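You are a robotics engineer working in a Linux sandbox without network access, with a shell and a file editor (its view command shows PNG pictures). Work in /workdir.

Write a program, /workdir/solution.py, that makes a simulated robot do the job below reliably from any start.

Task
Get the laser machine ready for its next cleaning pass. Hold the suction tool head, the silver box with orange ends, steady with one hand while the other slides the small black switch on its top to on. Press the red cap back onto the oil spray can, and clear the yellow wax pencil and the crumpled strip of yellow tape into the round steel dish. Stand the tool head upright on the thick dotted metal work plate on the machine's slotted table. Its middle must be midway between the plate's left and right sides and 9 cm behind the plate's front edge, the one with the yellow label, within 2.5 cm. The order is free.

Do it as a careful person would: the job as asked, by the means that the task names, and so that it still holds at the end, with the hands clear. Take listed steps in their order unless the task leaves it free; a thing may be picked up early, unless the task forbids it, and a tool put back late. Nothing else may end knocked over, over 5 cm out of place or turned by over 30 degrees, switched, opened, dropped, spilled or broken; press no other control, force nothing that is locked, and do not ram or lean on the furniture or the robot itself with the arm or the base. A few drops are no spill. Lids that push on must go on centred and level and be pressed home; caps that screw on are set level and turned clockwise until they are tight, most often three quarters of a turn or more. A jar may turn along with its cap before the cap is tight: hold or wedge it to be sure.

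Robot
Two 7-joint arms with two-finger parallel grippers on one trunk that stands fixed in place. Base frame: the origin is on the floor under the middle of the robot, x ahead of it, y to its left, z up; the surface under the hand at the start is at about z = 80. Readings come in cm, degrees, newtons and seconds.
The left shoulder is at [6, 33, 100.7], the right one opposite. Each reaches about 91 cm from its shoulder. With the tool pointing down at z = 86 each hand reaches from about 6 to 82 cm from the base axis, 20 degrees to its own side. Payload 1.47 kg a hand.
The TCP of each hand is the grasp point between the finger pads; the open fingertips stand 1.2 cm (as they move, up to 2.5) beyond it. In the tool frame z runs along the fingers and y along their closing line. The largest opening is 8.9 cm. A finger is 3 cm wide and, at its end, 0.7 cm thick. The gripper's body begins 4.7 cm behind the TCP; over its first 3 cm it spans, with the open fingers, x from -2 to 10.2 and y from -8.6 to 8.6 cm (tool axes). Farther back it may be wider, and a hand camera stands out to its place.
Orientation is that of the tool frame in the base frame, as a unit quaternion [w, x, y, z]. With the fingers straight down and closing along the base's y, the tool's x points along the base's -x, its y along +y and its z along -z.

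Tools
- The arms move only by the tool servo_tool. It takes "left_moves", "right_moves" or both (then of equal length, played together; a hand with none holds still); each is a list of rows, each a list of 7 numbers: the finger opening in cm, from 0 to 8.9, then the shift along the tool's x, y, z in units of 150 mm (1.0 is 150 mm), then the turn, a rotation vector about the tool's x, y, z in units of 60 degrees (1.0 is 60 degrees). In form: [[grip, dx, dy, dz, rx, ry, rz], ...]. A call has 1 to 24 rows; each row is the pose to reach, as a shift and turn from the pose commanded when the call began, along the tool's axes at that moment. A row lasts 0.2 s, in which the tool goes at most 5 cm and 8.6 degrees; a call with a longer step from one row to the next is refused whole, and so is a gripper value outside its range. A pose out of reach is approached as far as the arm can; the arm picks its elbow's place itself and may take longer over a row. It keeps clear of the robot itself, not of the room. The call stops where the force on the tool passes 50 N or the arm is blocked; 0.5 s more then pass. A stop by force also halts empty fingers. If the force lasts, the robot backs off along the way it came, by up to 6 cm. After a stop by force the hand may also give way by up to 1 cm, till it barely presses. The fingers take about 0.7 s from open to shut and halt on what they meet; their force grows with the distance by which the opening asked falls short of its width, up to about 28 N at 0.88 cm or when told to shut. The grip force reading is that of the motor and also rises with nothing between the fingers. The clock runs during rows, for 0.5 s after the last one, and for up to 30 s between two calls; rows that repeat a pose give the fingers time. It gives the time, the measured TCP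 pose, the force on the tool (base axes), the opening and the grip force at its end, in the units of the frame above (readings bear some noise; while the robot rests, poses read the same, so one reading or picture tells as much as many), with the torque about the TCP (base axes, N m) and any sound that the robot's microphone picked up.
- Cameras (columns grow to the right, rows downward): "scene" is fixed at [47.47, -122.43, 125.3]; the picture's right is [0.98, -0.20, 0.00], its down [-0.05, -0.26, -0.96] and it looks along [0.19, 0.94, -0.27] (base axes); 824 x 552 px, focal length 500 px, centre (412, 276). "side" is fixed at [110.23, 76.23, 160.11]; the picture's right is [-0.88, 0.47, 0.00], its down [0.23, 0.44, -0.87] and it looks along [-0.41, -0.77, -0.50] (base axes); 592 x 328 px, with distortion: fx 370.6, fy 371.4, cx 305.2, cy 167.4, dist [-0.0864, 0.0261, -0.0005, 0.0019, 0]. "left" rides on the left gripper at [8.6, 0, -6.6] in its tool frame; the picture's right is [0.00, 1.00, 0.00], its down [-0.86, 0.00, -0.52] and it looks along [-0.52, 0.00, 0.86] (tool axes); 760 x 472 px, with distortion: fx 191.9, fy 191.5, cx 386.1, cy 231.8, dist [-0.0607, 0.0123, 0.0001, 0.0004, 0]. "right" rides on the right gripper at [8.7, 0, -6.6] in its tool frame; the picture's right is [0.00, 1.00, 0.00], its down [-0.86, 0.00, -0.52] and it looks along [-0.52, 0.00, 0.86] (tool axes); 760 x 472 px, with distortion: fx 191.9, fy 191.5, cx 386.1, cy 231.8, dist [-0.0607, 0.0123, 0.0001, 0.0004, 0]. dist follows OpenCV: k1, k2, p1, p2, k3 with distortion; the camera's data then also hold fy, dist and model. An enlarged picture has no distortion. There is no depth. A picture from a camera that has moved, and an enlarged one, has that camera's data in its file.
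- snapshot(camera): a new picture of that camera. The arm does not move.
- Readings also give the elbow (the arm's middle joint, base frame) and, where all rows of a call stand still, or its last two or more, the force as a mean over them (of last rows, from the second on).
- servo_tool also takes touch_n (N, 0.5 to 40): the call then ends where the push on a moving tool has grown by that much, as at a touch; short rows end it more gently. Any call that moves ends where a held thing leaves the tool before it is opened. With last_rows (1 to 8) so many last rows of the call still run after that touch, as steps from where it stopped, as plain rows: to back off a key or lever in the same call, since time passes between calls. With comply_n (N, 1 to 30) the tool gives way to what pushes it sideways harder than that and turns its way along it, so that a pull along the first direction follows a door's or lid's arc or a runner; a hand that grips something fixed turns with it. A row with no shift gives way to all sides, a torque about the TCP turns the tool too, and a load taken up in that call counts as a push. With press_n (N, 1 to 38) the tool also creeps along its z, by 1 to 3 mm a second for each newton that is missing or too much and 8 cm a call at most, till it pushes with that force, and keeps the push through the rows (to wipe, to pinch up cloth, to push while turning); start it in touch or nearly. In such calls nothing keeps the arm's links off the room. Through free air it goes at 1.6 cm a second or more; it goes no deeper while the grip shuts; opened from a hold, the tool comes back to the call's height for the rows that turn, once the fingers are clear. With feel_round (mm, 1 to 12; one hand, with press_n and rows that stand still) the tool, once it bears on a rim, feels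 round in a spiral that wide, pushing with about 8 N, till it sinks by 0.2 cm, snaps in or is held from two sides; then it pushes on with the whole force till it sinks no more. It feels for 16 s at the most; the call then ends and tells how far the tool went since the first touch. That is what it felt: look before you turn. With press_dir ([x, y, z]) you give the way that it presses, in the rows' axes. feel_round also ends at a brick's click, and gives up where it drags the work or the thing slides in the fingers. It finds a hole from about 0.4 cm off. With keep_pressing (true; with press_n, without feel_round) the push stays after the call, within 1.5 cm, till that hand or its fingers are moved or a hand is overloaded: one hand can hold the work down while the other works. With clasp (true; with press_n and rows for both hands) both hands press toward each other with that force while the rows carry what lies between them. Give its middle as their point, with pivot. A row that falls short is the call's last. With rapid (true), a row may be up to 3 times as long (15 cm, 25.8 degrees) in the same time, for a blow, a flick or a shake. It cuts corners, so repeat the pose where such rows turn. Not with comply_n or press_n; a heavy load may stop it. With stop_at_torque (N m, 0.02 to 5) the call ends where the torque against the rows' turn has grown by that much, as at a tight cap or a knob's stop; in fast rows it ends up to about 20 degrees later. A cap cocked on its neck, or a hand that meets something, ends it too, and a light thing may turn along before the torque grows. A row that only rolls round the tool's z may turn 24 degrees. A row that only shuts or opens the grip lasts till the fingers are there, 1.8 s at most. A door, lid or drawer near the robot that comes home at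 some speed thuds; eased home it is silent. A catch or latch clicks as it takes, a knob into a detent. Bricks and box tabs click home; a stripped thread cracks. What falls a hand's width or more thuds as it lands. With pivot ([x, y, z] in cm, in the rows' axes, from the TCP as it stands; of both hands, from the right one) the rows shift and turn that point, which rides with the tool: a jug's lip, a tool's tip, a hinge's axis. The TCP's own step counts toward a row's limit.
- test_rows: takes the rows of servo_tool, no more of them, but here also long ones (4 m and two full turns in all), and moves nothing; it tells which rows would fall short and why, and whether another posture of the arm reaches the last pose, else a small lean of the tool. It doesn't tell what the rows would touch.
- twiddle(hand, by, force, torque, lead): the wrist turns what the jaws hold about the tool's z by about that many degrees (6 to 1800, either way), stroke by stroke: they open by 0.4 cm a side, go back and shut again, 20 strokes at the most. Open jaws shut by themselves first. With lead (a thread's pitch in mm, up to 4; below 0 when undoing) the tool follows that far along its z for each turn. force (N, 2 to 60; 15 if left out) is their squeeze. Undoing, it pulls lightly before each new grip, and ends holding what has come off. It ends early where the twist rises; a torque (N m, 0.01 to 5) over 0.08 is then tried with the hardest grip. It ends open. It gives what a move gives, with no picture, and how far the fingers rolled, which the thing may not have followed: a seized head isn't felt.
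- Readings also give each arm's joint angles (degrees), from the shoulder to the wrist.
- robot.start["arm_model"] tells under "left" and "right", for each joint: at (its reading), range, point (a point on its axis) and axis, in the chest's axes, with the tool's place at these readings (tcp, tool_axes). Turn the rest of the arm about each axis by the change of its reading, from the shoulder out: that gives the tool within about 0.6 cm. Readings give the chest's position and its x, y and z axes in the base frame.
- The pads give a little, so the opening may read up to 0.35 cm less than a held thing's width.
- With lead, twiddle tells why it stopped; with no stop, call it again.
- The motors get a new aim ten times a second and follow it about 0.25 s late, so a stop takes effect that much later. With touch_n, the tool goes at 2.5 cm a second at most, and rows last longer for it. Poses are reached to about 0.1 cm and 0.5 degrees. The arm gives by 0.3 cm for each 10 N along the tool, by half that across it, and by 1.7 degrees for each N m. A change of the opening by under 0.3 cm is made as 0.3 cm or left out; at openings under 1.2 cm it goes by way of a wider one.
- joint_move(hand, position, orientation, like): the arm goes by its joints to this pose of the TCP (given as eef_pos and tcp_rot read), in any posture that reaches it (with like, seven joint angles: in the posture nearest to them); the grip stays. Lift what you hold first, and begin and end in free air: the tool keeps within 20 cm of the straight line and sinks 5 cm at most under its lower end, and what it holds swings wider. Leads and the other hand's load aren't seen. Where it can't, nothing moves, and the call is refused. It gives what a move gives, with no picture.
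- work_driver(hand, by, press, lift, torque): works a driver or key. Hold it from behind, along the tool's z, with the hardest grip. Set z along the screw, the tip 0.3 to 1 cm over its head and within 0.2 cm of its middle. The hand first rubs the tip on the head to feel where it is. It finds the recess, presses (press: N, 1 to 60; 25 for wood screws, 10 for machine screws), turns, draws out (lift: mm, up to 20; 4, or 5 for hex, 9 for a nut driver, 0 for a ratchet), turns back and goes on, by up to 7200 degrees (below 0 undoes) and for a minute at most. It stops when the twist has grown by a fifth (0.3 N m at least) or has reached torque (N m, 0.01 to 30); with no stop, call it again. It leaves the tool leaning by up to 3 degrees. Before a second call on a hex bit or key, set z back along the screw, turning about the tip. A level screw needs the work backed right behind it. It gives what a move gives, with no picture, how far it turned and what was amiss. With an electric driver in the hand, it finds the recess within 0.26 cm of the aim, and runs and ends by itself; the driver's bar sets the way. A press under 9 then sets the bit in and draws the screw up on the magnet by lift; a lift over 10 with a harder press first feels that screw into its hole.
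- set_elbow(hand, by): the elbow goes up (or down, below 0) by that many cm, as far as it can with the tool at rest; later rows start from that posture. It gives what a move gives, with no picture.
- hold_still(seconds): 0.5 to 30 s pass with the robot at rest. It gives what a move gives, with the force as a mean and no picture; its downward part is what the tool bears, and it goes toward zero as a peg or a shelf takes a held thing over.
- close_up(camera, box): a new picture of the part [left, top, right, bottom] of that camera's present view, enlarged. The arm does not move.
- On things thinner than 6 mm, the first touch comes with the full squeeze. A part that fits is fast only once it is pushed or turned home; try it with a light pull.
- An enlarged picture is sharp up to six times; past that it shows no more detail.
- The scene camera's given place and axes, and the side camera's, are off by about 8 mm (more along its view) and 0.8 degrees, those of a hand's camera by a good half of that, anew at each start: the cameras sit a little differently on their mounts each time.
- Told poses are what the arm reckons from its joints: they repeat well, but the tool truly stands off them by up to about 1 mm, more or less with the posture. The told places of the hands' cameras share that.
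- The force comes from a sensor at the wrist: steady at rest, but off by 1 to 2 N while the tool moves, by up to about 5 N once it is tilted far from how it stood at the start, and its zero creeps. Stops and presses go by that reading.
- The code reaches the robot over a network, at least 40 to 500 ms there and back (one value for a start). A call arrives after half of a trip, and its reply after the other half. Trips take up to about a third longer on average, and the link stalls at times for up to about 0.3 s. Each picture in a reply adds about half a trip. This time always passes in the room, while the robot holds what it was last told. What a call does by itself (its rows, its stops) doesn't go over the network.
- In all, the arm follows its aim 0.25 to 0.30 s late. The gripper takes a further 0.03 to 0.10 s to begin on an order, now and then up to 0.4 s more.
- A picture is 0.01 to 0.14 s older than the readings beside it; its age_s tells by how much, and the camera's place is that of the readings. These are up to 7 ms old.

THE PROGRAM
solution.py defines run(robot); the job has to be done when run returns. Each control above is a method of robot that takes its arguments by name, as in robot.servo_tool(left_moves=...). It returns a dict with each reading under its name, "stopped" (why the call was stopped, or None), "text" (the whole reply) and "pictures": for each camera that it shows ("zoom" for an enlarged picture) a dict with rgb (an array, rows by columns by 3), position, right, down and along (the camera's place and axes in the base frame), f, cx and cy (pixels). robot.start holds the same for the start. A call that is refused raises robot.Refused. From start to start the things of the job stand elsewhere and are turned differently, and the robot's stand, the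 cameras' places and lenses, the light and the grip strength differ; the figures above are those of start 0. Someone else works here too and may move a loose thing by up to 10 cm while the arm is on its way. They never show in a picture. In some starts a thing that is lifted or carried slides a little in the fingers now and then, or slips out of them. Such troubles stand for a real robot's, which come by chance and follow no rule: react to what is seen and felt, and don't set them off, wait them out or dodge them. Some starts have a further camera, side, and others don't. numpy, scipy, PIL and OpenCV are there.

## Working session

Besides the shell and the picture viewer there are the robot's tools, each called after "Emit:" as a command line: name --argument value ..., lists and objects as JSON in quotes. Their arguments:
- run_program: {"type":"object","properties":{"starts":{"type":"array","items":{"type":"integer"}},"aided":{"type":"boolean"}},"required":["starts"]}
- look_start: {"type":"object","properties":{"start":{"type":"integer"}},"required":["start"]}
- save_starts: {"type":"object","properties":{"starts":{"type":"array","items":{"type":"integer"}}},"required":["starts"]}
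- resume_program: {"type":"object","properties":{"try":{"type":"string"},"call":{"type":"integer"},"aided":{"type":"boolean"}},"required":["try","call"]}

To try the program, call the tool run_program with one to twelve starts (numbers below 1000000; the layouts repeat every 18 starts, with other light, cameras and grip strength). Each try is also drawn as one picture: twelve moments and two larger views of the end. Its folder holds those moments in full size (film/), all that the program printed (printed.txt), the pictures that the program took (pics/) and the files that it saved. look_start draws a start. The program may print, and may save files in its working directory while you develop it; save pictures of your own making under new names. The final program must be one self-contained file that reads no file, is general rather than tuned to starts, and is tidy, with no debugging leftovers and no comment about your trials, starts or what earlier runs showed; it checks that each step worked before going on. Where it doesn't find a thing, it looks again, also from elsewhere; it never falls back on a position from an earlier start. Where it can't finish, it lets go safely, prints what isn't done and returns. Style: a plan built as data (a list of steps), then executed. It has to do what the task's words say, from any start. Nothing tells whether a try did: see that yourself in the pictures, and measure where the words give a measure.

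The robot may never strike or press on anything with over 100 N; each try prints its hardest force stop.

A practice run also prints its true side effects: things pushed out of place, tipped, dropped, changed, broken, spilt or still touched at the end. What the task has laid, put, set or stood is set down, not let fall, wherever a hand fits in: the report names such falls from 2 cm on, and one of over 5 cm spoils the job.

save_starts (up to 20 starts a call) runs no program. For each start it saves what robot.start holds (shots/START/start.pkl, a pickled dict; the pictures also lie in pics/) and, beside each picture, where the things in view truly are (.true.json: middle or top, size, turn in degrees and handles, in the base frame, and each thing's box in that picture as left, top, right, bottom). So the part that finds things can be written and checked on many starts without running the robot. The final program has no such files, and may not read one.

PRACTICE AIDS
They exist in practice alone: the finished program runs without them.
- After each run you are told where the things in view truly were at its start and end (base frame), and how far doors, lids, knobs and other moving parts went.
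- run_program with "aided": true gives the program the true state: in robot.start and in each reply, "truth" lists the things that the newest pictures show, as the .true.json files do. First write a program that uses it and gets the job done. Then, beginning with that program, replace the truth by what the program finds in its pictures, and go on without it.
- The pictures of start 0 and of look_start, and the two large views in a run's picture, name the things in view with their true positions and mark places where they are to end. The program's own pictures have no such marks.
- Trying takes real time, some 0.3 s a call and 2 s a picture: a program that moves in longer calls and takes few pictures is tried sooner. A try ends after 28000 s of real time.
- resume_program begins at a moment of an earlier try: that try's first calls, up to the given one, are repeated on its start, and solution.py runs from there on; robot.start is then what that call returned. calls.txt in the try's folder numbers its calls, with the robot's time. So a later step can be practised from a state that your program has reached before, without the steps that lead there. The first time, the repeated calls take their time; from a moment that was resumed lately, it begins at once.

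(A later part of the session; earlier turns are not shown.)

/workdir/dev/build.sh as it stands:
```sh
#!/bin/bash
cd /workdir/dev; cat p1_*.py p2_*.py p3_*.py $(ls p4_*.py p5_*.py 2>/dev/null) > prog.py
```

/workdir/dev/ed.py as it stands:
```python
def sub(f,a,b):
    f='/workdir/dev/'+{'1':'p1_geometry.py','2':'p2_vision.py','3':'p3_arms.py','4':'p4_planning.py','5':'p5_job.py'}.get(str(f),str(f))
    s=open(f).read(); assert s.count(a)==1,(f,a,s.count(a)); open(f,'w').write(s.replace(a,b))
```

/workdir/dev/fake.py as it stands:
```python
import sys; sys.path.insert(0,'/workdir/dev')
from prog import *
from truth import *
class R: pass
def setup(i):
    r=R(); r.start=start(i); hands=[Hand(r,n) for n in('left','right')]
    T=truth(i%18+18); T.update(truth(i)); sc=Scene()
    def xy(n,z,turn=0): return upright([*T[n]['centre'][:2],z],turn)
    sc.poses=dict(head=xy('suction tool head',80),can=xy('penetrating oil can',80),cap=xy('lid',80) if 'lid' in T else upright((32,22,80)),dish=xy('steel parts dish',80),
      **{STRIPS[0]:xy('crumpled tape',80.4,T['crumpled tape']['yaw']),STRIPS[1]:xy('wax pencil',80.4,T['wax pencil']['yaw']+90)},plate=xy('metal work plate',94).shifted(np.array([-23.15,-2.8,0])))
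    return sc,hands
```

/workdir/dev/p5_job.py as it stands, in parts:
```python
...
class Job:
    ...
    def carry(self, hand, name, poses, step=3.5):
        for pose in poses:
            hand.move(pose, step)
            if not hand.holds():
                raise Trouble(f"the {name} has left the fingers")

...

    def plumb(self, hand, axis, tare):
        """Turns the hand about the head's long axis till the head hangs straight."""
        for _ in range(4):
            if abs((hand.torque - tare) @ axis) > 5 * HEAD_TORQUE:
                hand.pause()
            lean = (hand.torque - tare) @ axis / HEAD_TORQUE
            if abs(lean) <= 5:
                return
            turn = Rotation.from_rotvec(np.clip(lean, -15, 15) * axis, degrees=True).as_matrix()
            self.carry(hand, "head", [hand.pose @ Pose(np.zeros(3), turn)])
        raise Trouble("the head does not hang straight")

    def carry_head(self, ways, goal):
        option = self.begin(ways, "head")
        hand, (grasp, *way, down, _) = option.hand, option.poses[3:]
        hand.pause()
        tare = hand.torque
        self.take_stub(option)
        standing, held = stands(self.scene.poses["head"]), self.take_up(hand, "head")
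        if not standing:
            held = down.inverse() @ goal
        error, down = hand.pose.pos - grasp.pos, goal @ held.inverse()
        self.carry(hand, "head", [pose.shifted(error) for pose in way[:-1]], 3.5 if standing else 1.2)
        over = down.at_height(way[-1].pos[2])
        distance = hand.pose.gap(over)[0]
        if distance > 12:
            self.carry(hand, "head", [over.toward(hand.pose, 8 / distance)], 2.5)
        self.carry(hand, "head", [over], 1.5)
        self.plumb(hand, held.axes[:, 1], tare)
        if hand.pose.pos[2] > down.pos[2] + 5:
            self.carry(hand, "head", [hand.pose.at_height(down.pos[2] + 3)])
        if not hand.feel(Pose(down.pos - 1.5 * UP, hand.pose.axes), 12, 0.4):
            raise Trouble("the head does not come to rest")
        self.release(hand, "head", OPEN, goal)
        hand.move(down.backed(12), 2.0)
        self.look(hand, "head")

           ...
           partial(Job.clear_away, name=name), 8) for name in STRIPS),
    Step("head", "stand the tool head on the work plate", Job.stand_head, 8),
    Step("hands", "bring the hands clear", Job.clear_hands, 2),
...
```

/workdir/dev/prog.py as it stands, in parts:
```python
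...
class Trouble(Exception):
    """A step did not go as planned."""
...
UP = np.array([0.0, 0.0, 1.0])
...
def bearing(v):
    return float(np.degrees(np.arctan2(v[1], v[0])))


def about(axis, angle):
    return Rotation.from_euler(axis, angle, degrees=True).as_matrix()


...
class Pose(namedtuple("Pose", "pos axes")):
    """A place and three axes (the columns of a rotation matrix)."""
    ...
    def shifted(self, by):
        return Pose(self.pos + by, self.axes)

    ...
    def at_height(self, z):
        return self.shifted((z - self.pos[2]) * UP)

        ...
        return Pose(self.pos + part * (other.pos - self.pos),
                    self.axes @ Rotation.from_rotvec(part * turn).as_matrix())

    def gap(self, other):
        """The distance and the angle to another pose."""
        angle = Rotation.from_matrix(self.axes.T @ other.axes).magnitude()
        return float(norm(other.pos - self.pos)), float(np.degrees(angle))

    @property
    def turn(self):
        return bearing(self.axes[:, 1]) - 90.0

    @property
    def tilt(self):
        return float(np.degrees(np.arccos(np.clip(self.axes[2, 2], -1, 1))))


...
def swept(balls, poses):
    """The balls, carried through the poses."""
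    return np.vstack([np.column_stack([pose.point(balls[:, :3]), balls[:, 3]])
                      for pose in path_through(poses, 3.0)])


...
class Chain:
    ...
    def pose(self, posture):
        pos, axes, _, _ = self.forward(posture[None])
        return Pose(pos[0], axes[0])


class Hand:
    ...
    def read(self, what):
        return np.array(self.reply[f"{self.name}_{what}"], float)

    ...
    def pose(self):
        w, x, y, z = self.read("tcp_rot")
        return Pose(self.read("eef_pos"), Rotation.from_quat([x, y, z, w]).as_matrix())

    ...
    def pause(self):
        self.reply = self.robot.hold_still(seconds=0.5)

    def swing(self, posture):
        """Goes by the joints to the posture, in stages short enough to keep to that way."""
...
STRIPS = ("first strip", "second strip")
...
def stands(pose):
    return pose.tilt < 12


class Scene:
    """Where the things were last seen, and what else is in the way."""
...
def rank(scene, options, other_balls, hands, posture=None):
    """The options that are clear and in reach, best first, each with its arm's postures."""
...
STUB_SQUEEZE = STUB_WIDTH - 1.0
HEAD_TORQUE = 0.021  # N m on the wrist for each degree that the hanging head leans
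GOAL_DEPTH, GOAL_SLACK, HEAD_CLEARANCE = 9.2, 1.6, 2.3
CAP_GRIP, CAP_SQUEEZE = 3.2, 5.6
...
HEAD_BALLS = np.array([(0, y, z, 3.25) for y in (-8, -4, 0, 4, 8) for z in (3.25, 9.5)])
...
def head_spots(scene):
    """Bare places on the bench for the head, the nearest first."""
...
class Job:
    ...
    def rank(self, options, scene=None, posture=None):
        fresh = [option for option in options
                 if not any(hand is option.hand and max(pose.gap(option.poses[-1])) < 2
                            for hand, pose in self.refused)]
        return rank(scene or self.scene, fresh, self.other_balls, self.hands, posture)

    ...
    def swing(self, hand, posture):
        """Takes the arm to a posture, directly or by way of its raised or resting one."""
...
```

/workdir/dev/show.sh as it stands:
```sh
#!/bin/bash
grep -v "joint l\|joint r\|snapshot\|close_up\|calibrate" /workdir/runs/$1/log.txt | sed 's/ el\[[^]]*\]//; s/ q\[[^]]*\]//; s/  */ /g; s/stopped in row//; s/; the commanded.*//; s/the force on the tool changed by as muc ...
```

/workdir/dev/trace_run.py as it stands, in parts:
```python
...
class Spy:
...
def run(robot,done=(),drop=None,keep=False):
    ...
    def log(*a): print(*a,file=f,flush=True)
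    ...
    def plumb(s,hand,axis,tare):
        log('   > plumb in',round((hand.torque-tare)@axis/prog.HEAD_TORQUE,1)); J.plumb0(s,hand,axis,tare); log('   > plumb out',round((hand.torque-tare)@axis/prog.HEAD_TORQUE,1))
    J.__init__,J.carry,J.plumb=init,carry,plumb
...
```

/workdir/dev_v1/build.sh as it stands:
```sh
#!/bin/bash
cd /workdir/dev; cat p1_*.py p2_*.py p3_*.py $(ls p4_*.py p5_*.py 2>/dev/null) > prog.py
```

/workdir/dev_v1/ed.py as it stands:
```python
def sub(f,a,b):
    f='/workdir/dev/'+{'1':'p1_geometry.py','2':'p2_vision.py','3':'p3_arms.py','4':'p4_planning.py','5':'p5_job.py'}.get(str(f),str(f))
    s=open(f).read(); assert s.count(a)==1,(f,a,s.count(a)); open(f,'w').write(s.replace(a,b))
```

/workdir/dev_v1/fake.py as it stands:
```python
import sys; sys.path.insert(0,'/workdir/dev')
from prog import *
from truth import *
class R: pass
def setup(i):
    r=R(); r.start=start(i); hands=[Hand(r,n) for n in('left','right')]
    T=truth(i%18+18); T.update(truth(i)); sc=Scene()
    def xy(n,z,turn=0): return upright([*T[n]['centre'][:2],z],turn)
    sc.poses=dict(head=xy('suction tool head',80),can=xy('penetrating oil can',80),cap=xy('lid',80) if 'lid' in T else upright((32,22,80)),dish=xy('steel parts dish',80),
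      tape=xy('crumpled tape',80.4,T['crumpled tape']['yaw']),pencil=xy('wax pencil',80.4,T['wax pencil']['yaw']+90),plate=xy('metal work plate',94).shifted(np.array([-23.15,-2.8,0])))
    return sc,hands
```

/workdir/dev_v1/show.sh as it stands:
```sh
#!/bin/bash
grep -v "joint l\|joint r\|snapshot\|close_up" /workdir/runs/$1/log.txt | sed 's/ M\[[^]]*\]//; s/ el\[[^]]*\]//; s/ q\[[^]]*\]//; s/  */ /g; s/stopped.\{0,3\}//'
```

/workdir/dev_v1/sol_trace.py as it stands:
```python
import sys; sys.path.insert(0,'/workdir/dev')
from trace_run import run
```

```bash
cd /workdir && cat > tmp/e.py <<'EOF'
import sys; sys.path.insert(0,'dev')
from ed import sub
sub(4,'load = swept(HEAD_BALLS, [swing[-1], *way])','load = swept(HEAD_BALLS, way)')
EOF
python tmp/e.py && bash dev/build.sh && cat > tmp/p3.py <<'EOF'
import sys; sys.path.insert(0,'dev')
from fake import *
import time
np.set_printoptions(precision=0,suppress=True,linewidth=200)
def lean(p): return np.degrees(np.arctan2(p.axes[:,2]@np.cross(UP,p.axes[:,1]),-p.axes[2,2]))
sc,H=setup(6); far=lambda h: np.array([[20,-h.side*58,112,5.]])
Scene.unevenness=lambda s,p:0
for n in STRIPS: sc.poses.pop(n)
def F(x,y,z,turn,fall): return Pose(np.array([x,y,z]),about('z',turn)@about('y',fall))
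for h in [F(69.6,-28.4,89.2,0,-111),F(51.4,-21.7,80.7,-14,75),F(45,-10,81.2,0,76),F(55,-10,81.2,0,66),F(60,-30,83.1,10,-93),F(60,-15,83.1,-30,-93),F(62,-25,81,0,35),F(50,-35,81.2,40,76),F(69,-20,86,0,15),F(69,-20,86,0,0),F(72,-20,87,0,-20)]:
    sc.poses['head']=h; t=time.time(); res='NONE'
    for k,spot in enumerate(islice(head_spots(sc),25)):
        r=rank(sc,(carry_options if stands(h) else righting_options)(sc,H,spot),far,H)
        if r:
            o=r[0][0]; res=f'{k} {o.hand.name} cost {o.cost:.1f} first {lean(o.poses[3]):.0f} last {lean(o.poses[-2]):.0f} hd {bearing(o.poses[3].axes[:,1])+90:.0f} '+' '.join(str(p.pos) for p in o.poses[3:-1]); break
        if k>=3: break
    print(h.pos,f'{h.tilt:.0f}',res,f'{time.time()-t:.0f}s',flush=True)
EOF
OMP_NUM_THREADS=1 python tmp/p3.py
```

```text
[ 70. -28.  89.] 111 0 right cost 5.2 first 30 last -15 hd 0 [ 54. -23.  83.] [ 54. -23.  89.] [ 56. -23.  94.] [ 59. -23.  99.] [ 64. -23. 102.] [ 64. -23. 105.] [ 58. -22. 105.] [ 58. -22.  97.] 1s
[ 51. -22.  81.] 75 0 right cost 2.0 first 0 last -15 hd 166 [ 68. -20.  85.] [ 66. -20.  90.] [ 62. -19.  94.] [ 57. -17.  96.] [ 52. -16.  97.] [ 52. -16.  99.] [ 52. -14.  99.] [ 52. -14.  97.] 1s
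[ 45. -10.  81.] 76 0 left cost 1.9 first 15 last 65 hd 0 [61. -4. 85.] [59. -4. 89.] [56. -4. 93.] [52. -4. 96.] [48. -4. 97.] [48. -4. 99.] [49. -6. 99.] [49. -6. 97.] 1s
[ 55. -10.  81.] 66 0 left cost 0.5 first 15 last 65 hd 0 [70. -4. 88.] [67. -4. 92.] [64. -4. 95.] [59. -4. 97.] [54. -4. 97.] [54. -4. 99.] [55. -6. 99.] [55. -6. 97.] 1s
[ 60. -30.  83.] 93 0 right cost 2.1 first 15 last -15 hd 10 [ 43. -27.  82.] [ 45. -27.  89.] [ 50. -26.  94.] [ 56. -25.  97.] [ 62. -24.  97.] [ 62. -24.  99.] [ 58. -26.  99.] [ 58. -26.  97.] 2s
[ 60. -15.  83.] 93 0 left cost 3.1 first 15 last 15 hd -30 [48. -2. 82.] [50. -3. 89.] [54. -5. 94.] [60. -8. 97.] [ 66. -12.  97.] [ 66. -12.  99.] [ 58. -10.  99.] [ 58. -10.  97.] 2s
[ 62 -25  81] 35 0 right cost 0.3 first 15 last 40 hd 0 [ 72. -19.  95.] [ 69. -19.  96.] [ 67. -19.  97.] [ 64. -19.  97.] [ 62. -19.  97.] [ 62. -19.  99.] [ 58. -18.  99.] [ 58. -18.  97.] 1s
[ 50. -35.  81.] 76 0 right cost 0.7 first -15 last 40 hd 40 [ 59. -20.  85.] [ 57. -22.  90.] [ 54. -24.  94.] [ 50. -28.  96.] [ 46. -31.  97.] [ 46. -31.  99.] [ 49. -30.  99.] [ 49. -30.  97.] 1s
[ 69 -20  86] 15 0 right cost 0.2 first 30 last 40 hd 0 [ 73. -14. 102.] [ 72. -14. 102.] [ 71. -14. 103.] [ 70. -14. 103.] [ 69. -14. 103.] [ 69. -14. 105.] [ 58. -14. 105.] [ 58. -14.  97.] 1s
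[ 69 -20  86] 0 0 left cost -0.3 first 55 last 55 hd 0 [ 69. -14. 103.] [ 69. -14. 105.] [ 58. -14. 105.] [ 58. -14.  97.] 1s
[ 72 -20  87] 20 0 right cost 2.2 first 30 last 15 hd 0 [ 66. -14. 103.] [ 66. -14. 103.] [ 66. -14. 103.] [ 66. -14. 103.] [ 66. -14. 103.] [ 66. -14. 105.] [ 58. -14. 105.] [ 58. -14.  97.] 1s
```

```bash
cd /workdir && python - <<'EOF'
import sys; sys.path.insert(0,'dev')
from ed import sub
sub(4,'''        for hand, side, first, last in product(hands, (1, -1), range(-30, 76, 15), (65, 40, 15, -15)):''','''        for hand, side, first, last in product(hands, (1, -1), range(-30, 76, 15),
                                               range(-60, 61, 30)):''')
EOF
bash dev/build.sh
```

```text
(no output)
```

Emit:
resume_program --try "013_start6" --call 166 --aided true

```text
start 6: the program ran to its end; ended at 579 s after 189 calls; force stops 0; side effects: none; picture: runs/020_start6/film.png
truly, at the start (base frame, cm): suction tool head middle [50.7, -10.9, 89.7], turned -90.0 degrees; tool head switch middle [50.4, -18.7, 92.8], slid to 0.0 (shut 0.0, open 0.9); penetrating oil can middle [39.7, 31.1, 88.1], turned -126.0 degrees; wax pencil middle [42.5, -26.3, 80.4], turned -13.0 degrees; steel parts dish middle [34.7, 0.1, 82.1], turned 110.0 degrees; crumpled tape middle [24.0, -22.5, 80.2], turned -145.0 degrees; metal work plate middle [98.6, -23.2, 92.0], turned -90.0 degrees; lid middle [27.0, 23.5, 82.3], turned -90.0 degrees; load key middle [47.8, 37.0, 88.1], slid to -0.0 (shut 0.0, open 0.4); chuck turn key middle [52.4, 35.6, 88.1], slid to -0.0 (shut 0.0, open 0.4); sooty test piece middle [51.5, 8.5, 80.4], turned -102.0 degrees; head up key middle [52.4, 39.9, 88.1], slid to -0.0 (shut 0.0,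 open 0.4); rusty test piece middle [55.0, 16.5, 80.4], turned -82.0 degrees; park key middle [47.8, 43.5, 88.1], slid to -0.0 (shut 0.0, open 0.4); power dial middle [57.9, 37.5, 88.3], turned to 60.0 degrees (shut 0.0, open 120.0); head down key middle [52.4, 44.2, 88.1], slid to -0.0 (shut 0.0, open 0.4)
truly, at the end (base frame, cm): suction tool head middle [85.0, -26.1, 103.5], turned -89.0 degrees; tool head switch middle [84.9, -34.8, 106.6], slid to 0.9 (shut 0.0, open 0.9); penetrating oil can middle [39.8, 31.0, 88.1], turned -126.0 degrees; wax pencil middle [34.5, -0.1, 81.8], turned -9.0 degrees; steel parts dish middle [34.7, 0.1, 82.1], turned 110.0 degrees; crumpled tape middle [35.1, -0.6, 82.2], turned -136.0 degrees; metal work plate middle [98.6, -23.2, 92.0], turned -90.0 degrees; start key middle [47.8, 60.0, 88.1], slid to -0.0 (shut 0.0, open 0.4); stop key middle [47.8, 53.5, 88.1], slid to -0.0 (shut 0.0, open 0.4); lid middle [39.8, 31.0, 95.3], turned -90.0 degrees; park key middle [47.8, 43.5, 88.1], slid to -0.0 (shut 0.0, open 0.4); head right key middle [52.4, 57.1, 88.1], slid to -0.0 (shut 0.0, open 0.4); head left key middle [52.4, 61.4, 88.1], slid to -0.0 (shut 0.0, open 0.4); table out key middle [52.4, 52.8, 88.1], slid to -0.0 (shut 0.0, open 0.4); table in key middle [52.4, 48.5, 88.1], slid to -0.0 (shut 0.0, open 0.4); load key middle [47.8, 37.0, 88.1], slid to -0.0 (shut 0.0, open 0.4)
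truly, parts that move: tool head switch slides from 0 (shut) to 9 (open) mm: 0 at the start, 0 to 9 on the way, 9 at the end; load key slides from 0 (shut) to 4 (open) mm: -0 at the start, -0 to -0 on the way, -0 at the end; chuck turn key slides from 0 (shut) to 4 (open) mm: -0 at the start, -0 to -0 on the way, -0 at the end; head up key slides from 0 (shut) to 4 (open) mm: -0 at the start, -0 to -0 on the way, -0 at the end; park key slides from 0 (shut) to 4 (open) mm: -0 at the start, -0 to -0 on the way, -0 at the end; power dial turns from 0 (shut) to 120 (open) degrees: 60 at the start, 60 to 60 on the way, 60 at the end; head down key slides from 0 (shut) to 4 (open) mm: -0 at the start, -0 to -0 on the way, -0 at the end; start key slides from 0 (shut) to 4 (open) mm: -0 at the start, -0 to -0 on the way, -0 at the end
Trying to stand the tool head on the work plate: the right hand did not arrive: stopped in row 5 (right hand): the held thing left the tool; the commanded pose is now the measured one
Trying to stand the tool head on the work plate: the right hand did not arrive: stopped in row 5 (right hand): the held thing left the tool; the commanded pose is now the measured one
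All done.
```

```bash
cd /workdir && bash dev/show.sh 020_start6 | grep -v "locate\|polish\|settle\|hunt\|strip\|test" | sed -n '8,200p'
```

```text
#31 t330 r p[ 47.72 -23.32 110.95] F[ 0.5 -0.6 -0.4] M[0.11 0.05 0. ] w6.48 gf0.0 
#32 t332 r p[ 47.58 -23.18 94.09] F[ 0. -0.5 -0.5] M[ 0.09 -0.04 0.04] w6.48 gf0.1 
#34 t333 r p[ 50.73 -23.5 88.73] F[ 0.1 -0.3 -0.3] M[ 0.06 -0.01 0.03] w6.48 gf0.1 
#36 t337 r T4 p[ 54.23 -23.59 82.76] F[ 0.2 0. -0.4] M[0.01 0. 0.01] w6.48 gf0.1 
#37 t338 r p[ 54.18 -23.44 82.8 ] F[-1.1 2.1 1.3] M[ 0.2 -0.01 0.3 ] w4.04 gf25.7 
#38 t340 r p[ 54.19 -23.45 89.3 ] F[ 0.6 -0.8 -5.9] M[-0.02 0.19 0.04] w4.04 gf25.1 
#39 t342 r p[ 56.6 -23.22 95.65] F[ 0.2 -0.3 -5.1] M[0.12 0.15 0.03] w4.04 gf25.9 
#40 t344 r p[ 61.14 -23.23 100.01] F[ 0.2 -1.1 -11.9] M[0.72 0.24 0.03] w4.04 gf25.8 
#41 t347 r p[ 67.12 -23.11 103.4 ] F[ 0.3 -0.4 -11.5] M[0.63 0.21 0. ] w4.04 gf25.8 
#42 t348 r p[ 67.15 -23.15 105.12] F[ 0.2 -0.4 -11.8] M[0.65 0.18 0.01] w3.96 gf23.5 
#43 t351 r p[ 58.59 -29.65 105.06] F[ 0. 0. -11.8] M[0.58 0.17 0. ] w3.96 gf23.0 
#44 t353 r p[ 52.17 -34.4 105.08] F[ 0.4 -0.2 -11.8] M[ 0.59 0.22 -0.01] w3.96 gf23.0 
 > plumb in 8.5
#45 t354 hold_ r p[ 52.2 -34.38 105.07] F[ 0.5 -0.1 -11.6] M[0.59 0.24 0. ] w3.96 gf22.9 
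#46 t355 r p[ 52.13 -34.37 105.04] F[ 0.1 -0.5 -11.4] M[ 0.64 0.16 -0.02] w3.92 gf22.2 
#47 t356 hold_ r p[ 52.17 -34.41 105.11] F[ 0. -0.4 -11.6] M[ 0.63 0.17 -0.02] w3.92 gf27.8 
#48 t357 r p[ 52.21 -34.45 105.11] F[ 0. -0.5 -11.8] M[ 0.67 0.11 -0.03] w3.92 gf27.2 
 > plumb out 3.3
#49 t358 r p[ 52.19 -34.41 99.78] F[ 0.6 -0.4 -11.2] M[0.58 0.15 0. ] w3.92 gf26.8 
#50 t361 r T12 p[ 52.16 -34.36 96.59] F[ 0.4 -0.2 -7.5] M[0.18 0.13 0. ] w3.92 gf26.7  12 : touch
#51 t363 r p[ 52.15 -34.34 96.62] F[ 0.6 -0.2 -0.2] M[ 0.04 0.07 -0.02] w8.84 gf0.1 
#52 t365 r p[ 52.09 -34.71 108.62] F[ 0.5 -0.4 -0.1] M[0.07 0.05 0.01] w8.84 gf0.1 
 TRUTH head [53.1, -40.0, 89.7] yaw -85.0 tilt 0
 > begin right of 8 lean 55 [ 44. -35. 111.] [ 44. -35. 107.] [ 47. -35. 102.] [ 53. -35. 97.] [ 53. -35. 113.] [ 85. -21. 113.] [ 85. -21. 111.] [ 75. -21. 118.] hd 0
#57 t369 hold_ r p[ 43.8 -35.44 111.06] F[ 0.2 -0.5 -0.6] M[ 0.06 -0.07 0.07] w8.84 gf0.0 
#58 t370 r p[ 43.76 -35.48 106.71] F[ 0.2 -0.1 -0.2] M[ 0.02 -0.01 0.02] w8.84 gf0.0 
#61 t372 r p[ 47.38 -35.07 102.15] F[ 0.4 -0.9 -0.1] M[0.09 0.01 0.11] w8.84 gf0.0 
#64 t376 r T4 p[ 52.78 -34.58 96.73] F[ 0. -0.6 -0.5] M[ 0.07 -0.07 0.07] w8.84 gf0.1 
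#67 t378 r p[ 52.74 -34.53 96.76] F[0.9 1.8 0.4] M[-0.2 -0.03 -0.2 ] w4.08 gf25.2 
#68 t380 r p[ 52.74 -34.59 112.87] F[ -0.2 -0.7 -10.9] M[0.55 0.03 0.02] w4.08 gf25.5 
#69 t382 r p[ 63.45 -29.81 113.14] F[ 0.2 -0.4 -0.1] M[ 0.04 -0.02 0.05] w3.12 gf0.1  5 : the held thing left the tool
PRINT Trying to stand the tool head on the work plate: the right hand did not arrive:  5 : the held thing left the tool
#70 t383 r p[ 63.44 -29.81 113.16] F[ 0.4 -0.5 0.2] M[0.05 0.06 0.06] w8.88 gf0.1 
#71 t384 r p[ 57.34 -29.79 113.09] F[ 0.3 -0.5 -0.6] M[ 0.05 -0.04 0.06] w8.88 gf0.0 
 TRUTH head [61.9, -34.9, 84.8] yaw -83.0 tilt 67
 > find head 0.79 [ 52.92 -35.97 81.12] 6.8 tilt 67.4 z[0.92 0.11 0.39]
 > begin right of 8 lean 30 [ 61. -29. 111.] [ 61. -29. 99.] [ 64. -29. 93.] [ 68. -29. 87.] [ 65. -29. 92.] [ 61. -29. 95.] [ 56. -30. 97.] [ 52. -30. 97.] [ 52. -30. 99.] [ 46. -30. 99.] [ 46. -30. 
#103 t446 hold_ r p[ 61.12 -29.46 111.02] F[ 0.3 -0.2 -0.4] M[0.05 0.01 0.02] w8.88 gf0.1 
#104 t448 r p[ 61.16 -29.35 111.03] F[ 0.4 -0.2 -0.3] M[0.03 0.02 0.02] w6.48 gf0.0 
#105 t450 r p[ 61.2 -29.24 98.65] F[ 0.6 -0.2 -0.6] M[0.05 0.01 0.02] w6.48 gf0.0 
#107 t452 r p[ 64.34 -29.21 93.49] F[ 0.5 -0.7 -0.8] M[ 0.11 -0.03 0.07] w6.48 gf0.1 
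#109 t455 r T4 p[ 67.56 -28.77 87.32] F[ 0.1 -0.4 -0.4] M[ 0.07 -0.03 0.04] w6.48 gf0.1 
#110 t456 r p[ 67.54 -28.56 87.61] F[-2.5 2.1 3.7] M[ 0.28 -0.02 0.16] w4.04 gf25.9 
#111 t458 r p[ 64.78 -29.15 91.18] F[-0.7 -1.8 -7.7] M[ 0.2 -0.31 0.09] w4.04 gf26.0 
#112 t460 r p[ 60.96 -29.3 95.16] F[-0.6 0. -8. ] M[ 0.11 -0.14 -0.14] w4.04 gf25.9 
#113 t462 r p[ 56.44 -29.93 96.72] F[ -0.5 -0.2 -10.3] M[ 0.29 -0.29 -0.05] w4.04 gf25.7 
#114 t464 r p[ 51.5 -30.41 97.54] F[ 0.5 -0.1 -11.8] M[ 0.61 -0.03 0.02] w4.04 gf24.9 
#115 t465 r p[ 51.59 -30.48 99.21] F[ 0.3 -0.5 -11.5] M[ 0.65 -0.05 0.04] w4.04 gf24.7 
#116 t467 r p[ 46.18 -30.43 99.66] F[1.3 2. 1.3] M[-0.12 0. -0.12] w3.96 gf22.7 
 > plumb in -0.2
 > plumb out -0.2
#117 t469 r T12 p[ 46.16 -30.44 99.65] F[ 1. -0.7 -6.4] M[ 0.24 -0.03 -0.02] w3.92 gf23.0  4 : touch
#118 t471 r p[ 46.15 -30.39 99.56] F[ 0.1 -0.3 -0.3] M[ 0.05 -0.02 0.03] w8.88 gf0.0 
#119 t473 r p[ 40.15 -30.49 107.14] F[ 0.3 -0.5 0.3] M[0.07 0.05 0.03] w8.88 gf0.0 
 TRUTH head [45.4, -35.8, 89.7] yaw -77.0 tilt 0
#122 t476 r p[ 40.19 -30.5 113.1 ] F[ 0.3 -0.3 -0.8] M[ 0.05 -0.03 0.02] w8.88 gf0.0 
#123 t477 r p[ 40.2 -30.52 116.03] F[ 0.6 -0.2 -0.3] M[0.04 0.05 0.01] w8.88 gf0.0 
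 > begin right of 8 lean 45 [ 36. -33. 111.] [ 36. -33. 107.] [ 39. -32. 102.] [ 44. -31. 97.] [ 44. -31. 113.] [ 85. -21. 113.] [ 85. -21. 111.] [ 76. -21. 119.] hd 0
#126 t479 hold_ r p[ 35.61 -32.59 110.98] F[ 0.9 -0.4 -0.5] M[0.06 0.04 0.06] w8.88 gf0.0 
#127 t480 r p[ 35.57 -32.57 106.67] F[ 0.2 -0.6 -0.8] M[ 0.08 -0.07 0.07] w8.88 gf0.0 
#130 t482 r p[ 39.04 -31.74 102.25] F[ 0.5 -0.5 -0.5] M[ 0.08 -0.01 0.07] w8.88 gf0.1 
#133 t486 r T4 p[ 44.39 -30.52 96.74] F[ 0.3 -0.5 -0.6] M[ 0.08 -0.03 0.07] w8.88 gf0.0 
#136 t488 r p[ 44.36 -30.48 96.75] F[ 0.2 0.8 -0.2] M[0.26 0. 0.43] w4.08 gf26.2 
#137 t490 r p[ 44.42 -30.55 111.59] F[ 0.4 -0.4 -0.2] M[0.07 0. 0.05] w3.08 gf0.1  5 : the held thing left the tool
PRINT Trying to stand the tool head on the work plate: the right hand did not arrive:  5 : the held thing left the tool
#138 t491 r p[ 44.43 -30.55 111.59] F[ 0.2 -0.2 -0.3] M[ 0.04 -0.02 0.01] w8.88 gf0.0 
 TRUTH head [44.8, -34.9, 89.7] yaw -74.0 tilt 0
 > find head 0.52 [ 44.7 -35.07 80. ] 15.6
 > begin right of 8 lean 45 [ 35. -32. 111.] [ 35. -32. 107.] [ 38. -31. 102.] [ 43. -30. 97.] [ 43. -30. 113.] [ 85. -21. 113.] [ 85. -21. 111.] [ 76. -21. 119.] hd 0
#169 t550 hold_ r p[ 34.7 -32.06 111.01] F[ 0.1 -0.3 -0.5] M[ 0.06 -0.05 0.02] w8.88 gf0.0 
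#170 t551 r p[ 34.71 -32.05 106.67] F[ 0.2 -0.8 -0.6] M[ 0.13 -0.05 0.08] w8.88 gf0.0 
#173 t553 r p[ 38.14 -31.23 102.2 ] F[ 0.3 -0.5 0.1] M[0.06 0.03 0.05] w8.88 gf0.0 
#176 t558 r T4 p[ 43.31 -29.68 96.7 ] F[ 0.4 -0.1 -0.2] M[0.03 0.01 0.02] w8.88 gf0.1 
#179 t559 r p[ 43.3 -29.65 96.73] F[0.4 1.5 0.1] M[ 0.08 -0.04 0.11] w4.08 gf26.8 
#180 t561 r p[ 43.33 -29.76 112.75] F[ 0.1 -0.5 -11.4] M[0.61 0.16 0.07] w4.08 gf26.7 
#181 t565 r p[ 76.99 -22.28 113.45] F[ 0.3 -0.8 -11.2] M[0.67 0.07 0.08] w4.08 gf26.8 
#182 t567 r p[ 84.63 -20.5 113.01] F[ 0. -0.4 -11.3] M[ 0.64 -0.03 0.04] w4.08 gf27.2 
 > plumb in 1.2
 > plumb out 1.2
#183 t570 r T12 p[ 84.68 -20.58 111.51] F[ 0.9 -0.5 -5.3] M[ 0.59 -0.02 0.04] w4.08 gf27.2  9 : touch
#184 t572 r p[ 84.66 -20.58 111.21] F[ 0.5 -0.6 0.1] M[0.09 0.06 0.08] w8.88 gf0.0 
#185 t574 r p[ 76.21 -20.6 119.23] F[ 0.4 -0.8 0. ] M[0.09 0.03 0.08] w8.88 gf0.1 
 TRUTH head [85.0, -26.1, 103.5] yaw -89.0 tilt 0
#188 t577 r p[ 57.31 -20.67 119.18] F[ 0.4 -0.7 0.2] M[0.08 0.05 0.07] w8.88 gf0.0 
PRINT All done.
real 424 cpu 96
```

```bash
cd /workdir && cat > tmp/e.py <<'EOF'
import sys; sys.path.insert(0,'dev')
from ed import sub
sub(3,'''    @property
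    def torque(self):
        """The torque on the tool, in the tool's own axes."""
        return self.read("moment") @ self.pose.axes
''','''    @property
    def load(self):
        """The weight that the tool bears, and the torque on it in its own axes."""
        return np.r_[-self.read("force")[2], self.read("moment") @ self.pose.axes]
''')
a=open('dev/p5_job.py').read(); i=a.index('    def plumb'); j=a.index('    def carry_head')
a=a[:i]+'''    def plumb(self, hand, axis, tare):
        """Lifts the head till it hangs free, and turns it about its long axis till it is straight."""
        for attempt in range(6):
            weight, *torque = hand.load - tare
            lean = torque @ axis / HEAD_TORQUE
            if weight > 0.7 * HEAD_WEIGHT and abs(lean) < 5:
                return
            if weight <= 0.7 * HEAD_WEIGHT:
                self.carry(hand, "head", [hand.pose.shifted(1.5 * UP)])
            elif attempt:
                turn = Rotation.from_rotvec(np.clip(1.2 * lean, -15, 15) * axis, degrees=True)
                self.carry(hand, "head", [hand.pose @ Pose(np.zeros(3), turn.as_matrix())])
            hand.pause()
        raise Trouble("the head does not hang straight")

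'''+a[j:]
open('dev/p5_job.py','w').write(a)
sub(5,'tare = hand.torque','tare = hand.load')
sub(5,'''        if hand.pose.pos[2] > down.pos[2] + 5:
            self.carry(hand, "head", [hand.pose.at_height(down.pos[2] + 3)])
''','''        if hand.pose.pos[2] > down.pos[2] + 6:
            self.carry(hand, "head", [hand.pose.at_height(down.pos[2] + 4)], 2.0)
''')
sub(4,'''HEAD_TORQUE = 0.021  # N m on the wrist for each degree that the hanging head leans
GOAL_DEPTH, GOAL_SLACK, HEAD_CLEARANCE = 9.2, 1.6, 2.3''','''HEAD_WEIGHT, HEAD_TORQUE = 11.5, 0.021  # N, and N m for each degree that the hanging head leans
GOAL_DEPTH, GOAL_SLACK, HEAD_CLEARANCE = 9.2, 1.6, 2.8''')
sub(5,'Job.stand_head, 8','Job.stand_head, 12')
sub('trace_run.py',"log('   > plumb in',round((hand.torque-tare)@axis/prog.HEAD_TORQUE,1)); J.plumb0(s,hand,axis,tare); log('   > plumb out',round((hand.torque-tare)@axis/prog.HEAD_TORQUE,1))","log('   > plumb in',round((hand.load-tare)[1:]@axis/prog.HEAD_TORQUE,1),(hand.load-tare)[0].round(1)); J.plumb0(s,hand,axis,tare); log('   > plumb out',round((hand.load-tare)[1:]@axis/prog.HEAD_TORQUE,1))")
EOF
python tmp/e.py && bash dev/build.sh && cp dev/sol_trace.py solution.py
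```

```text
(no output)
```

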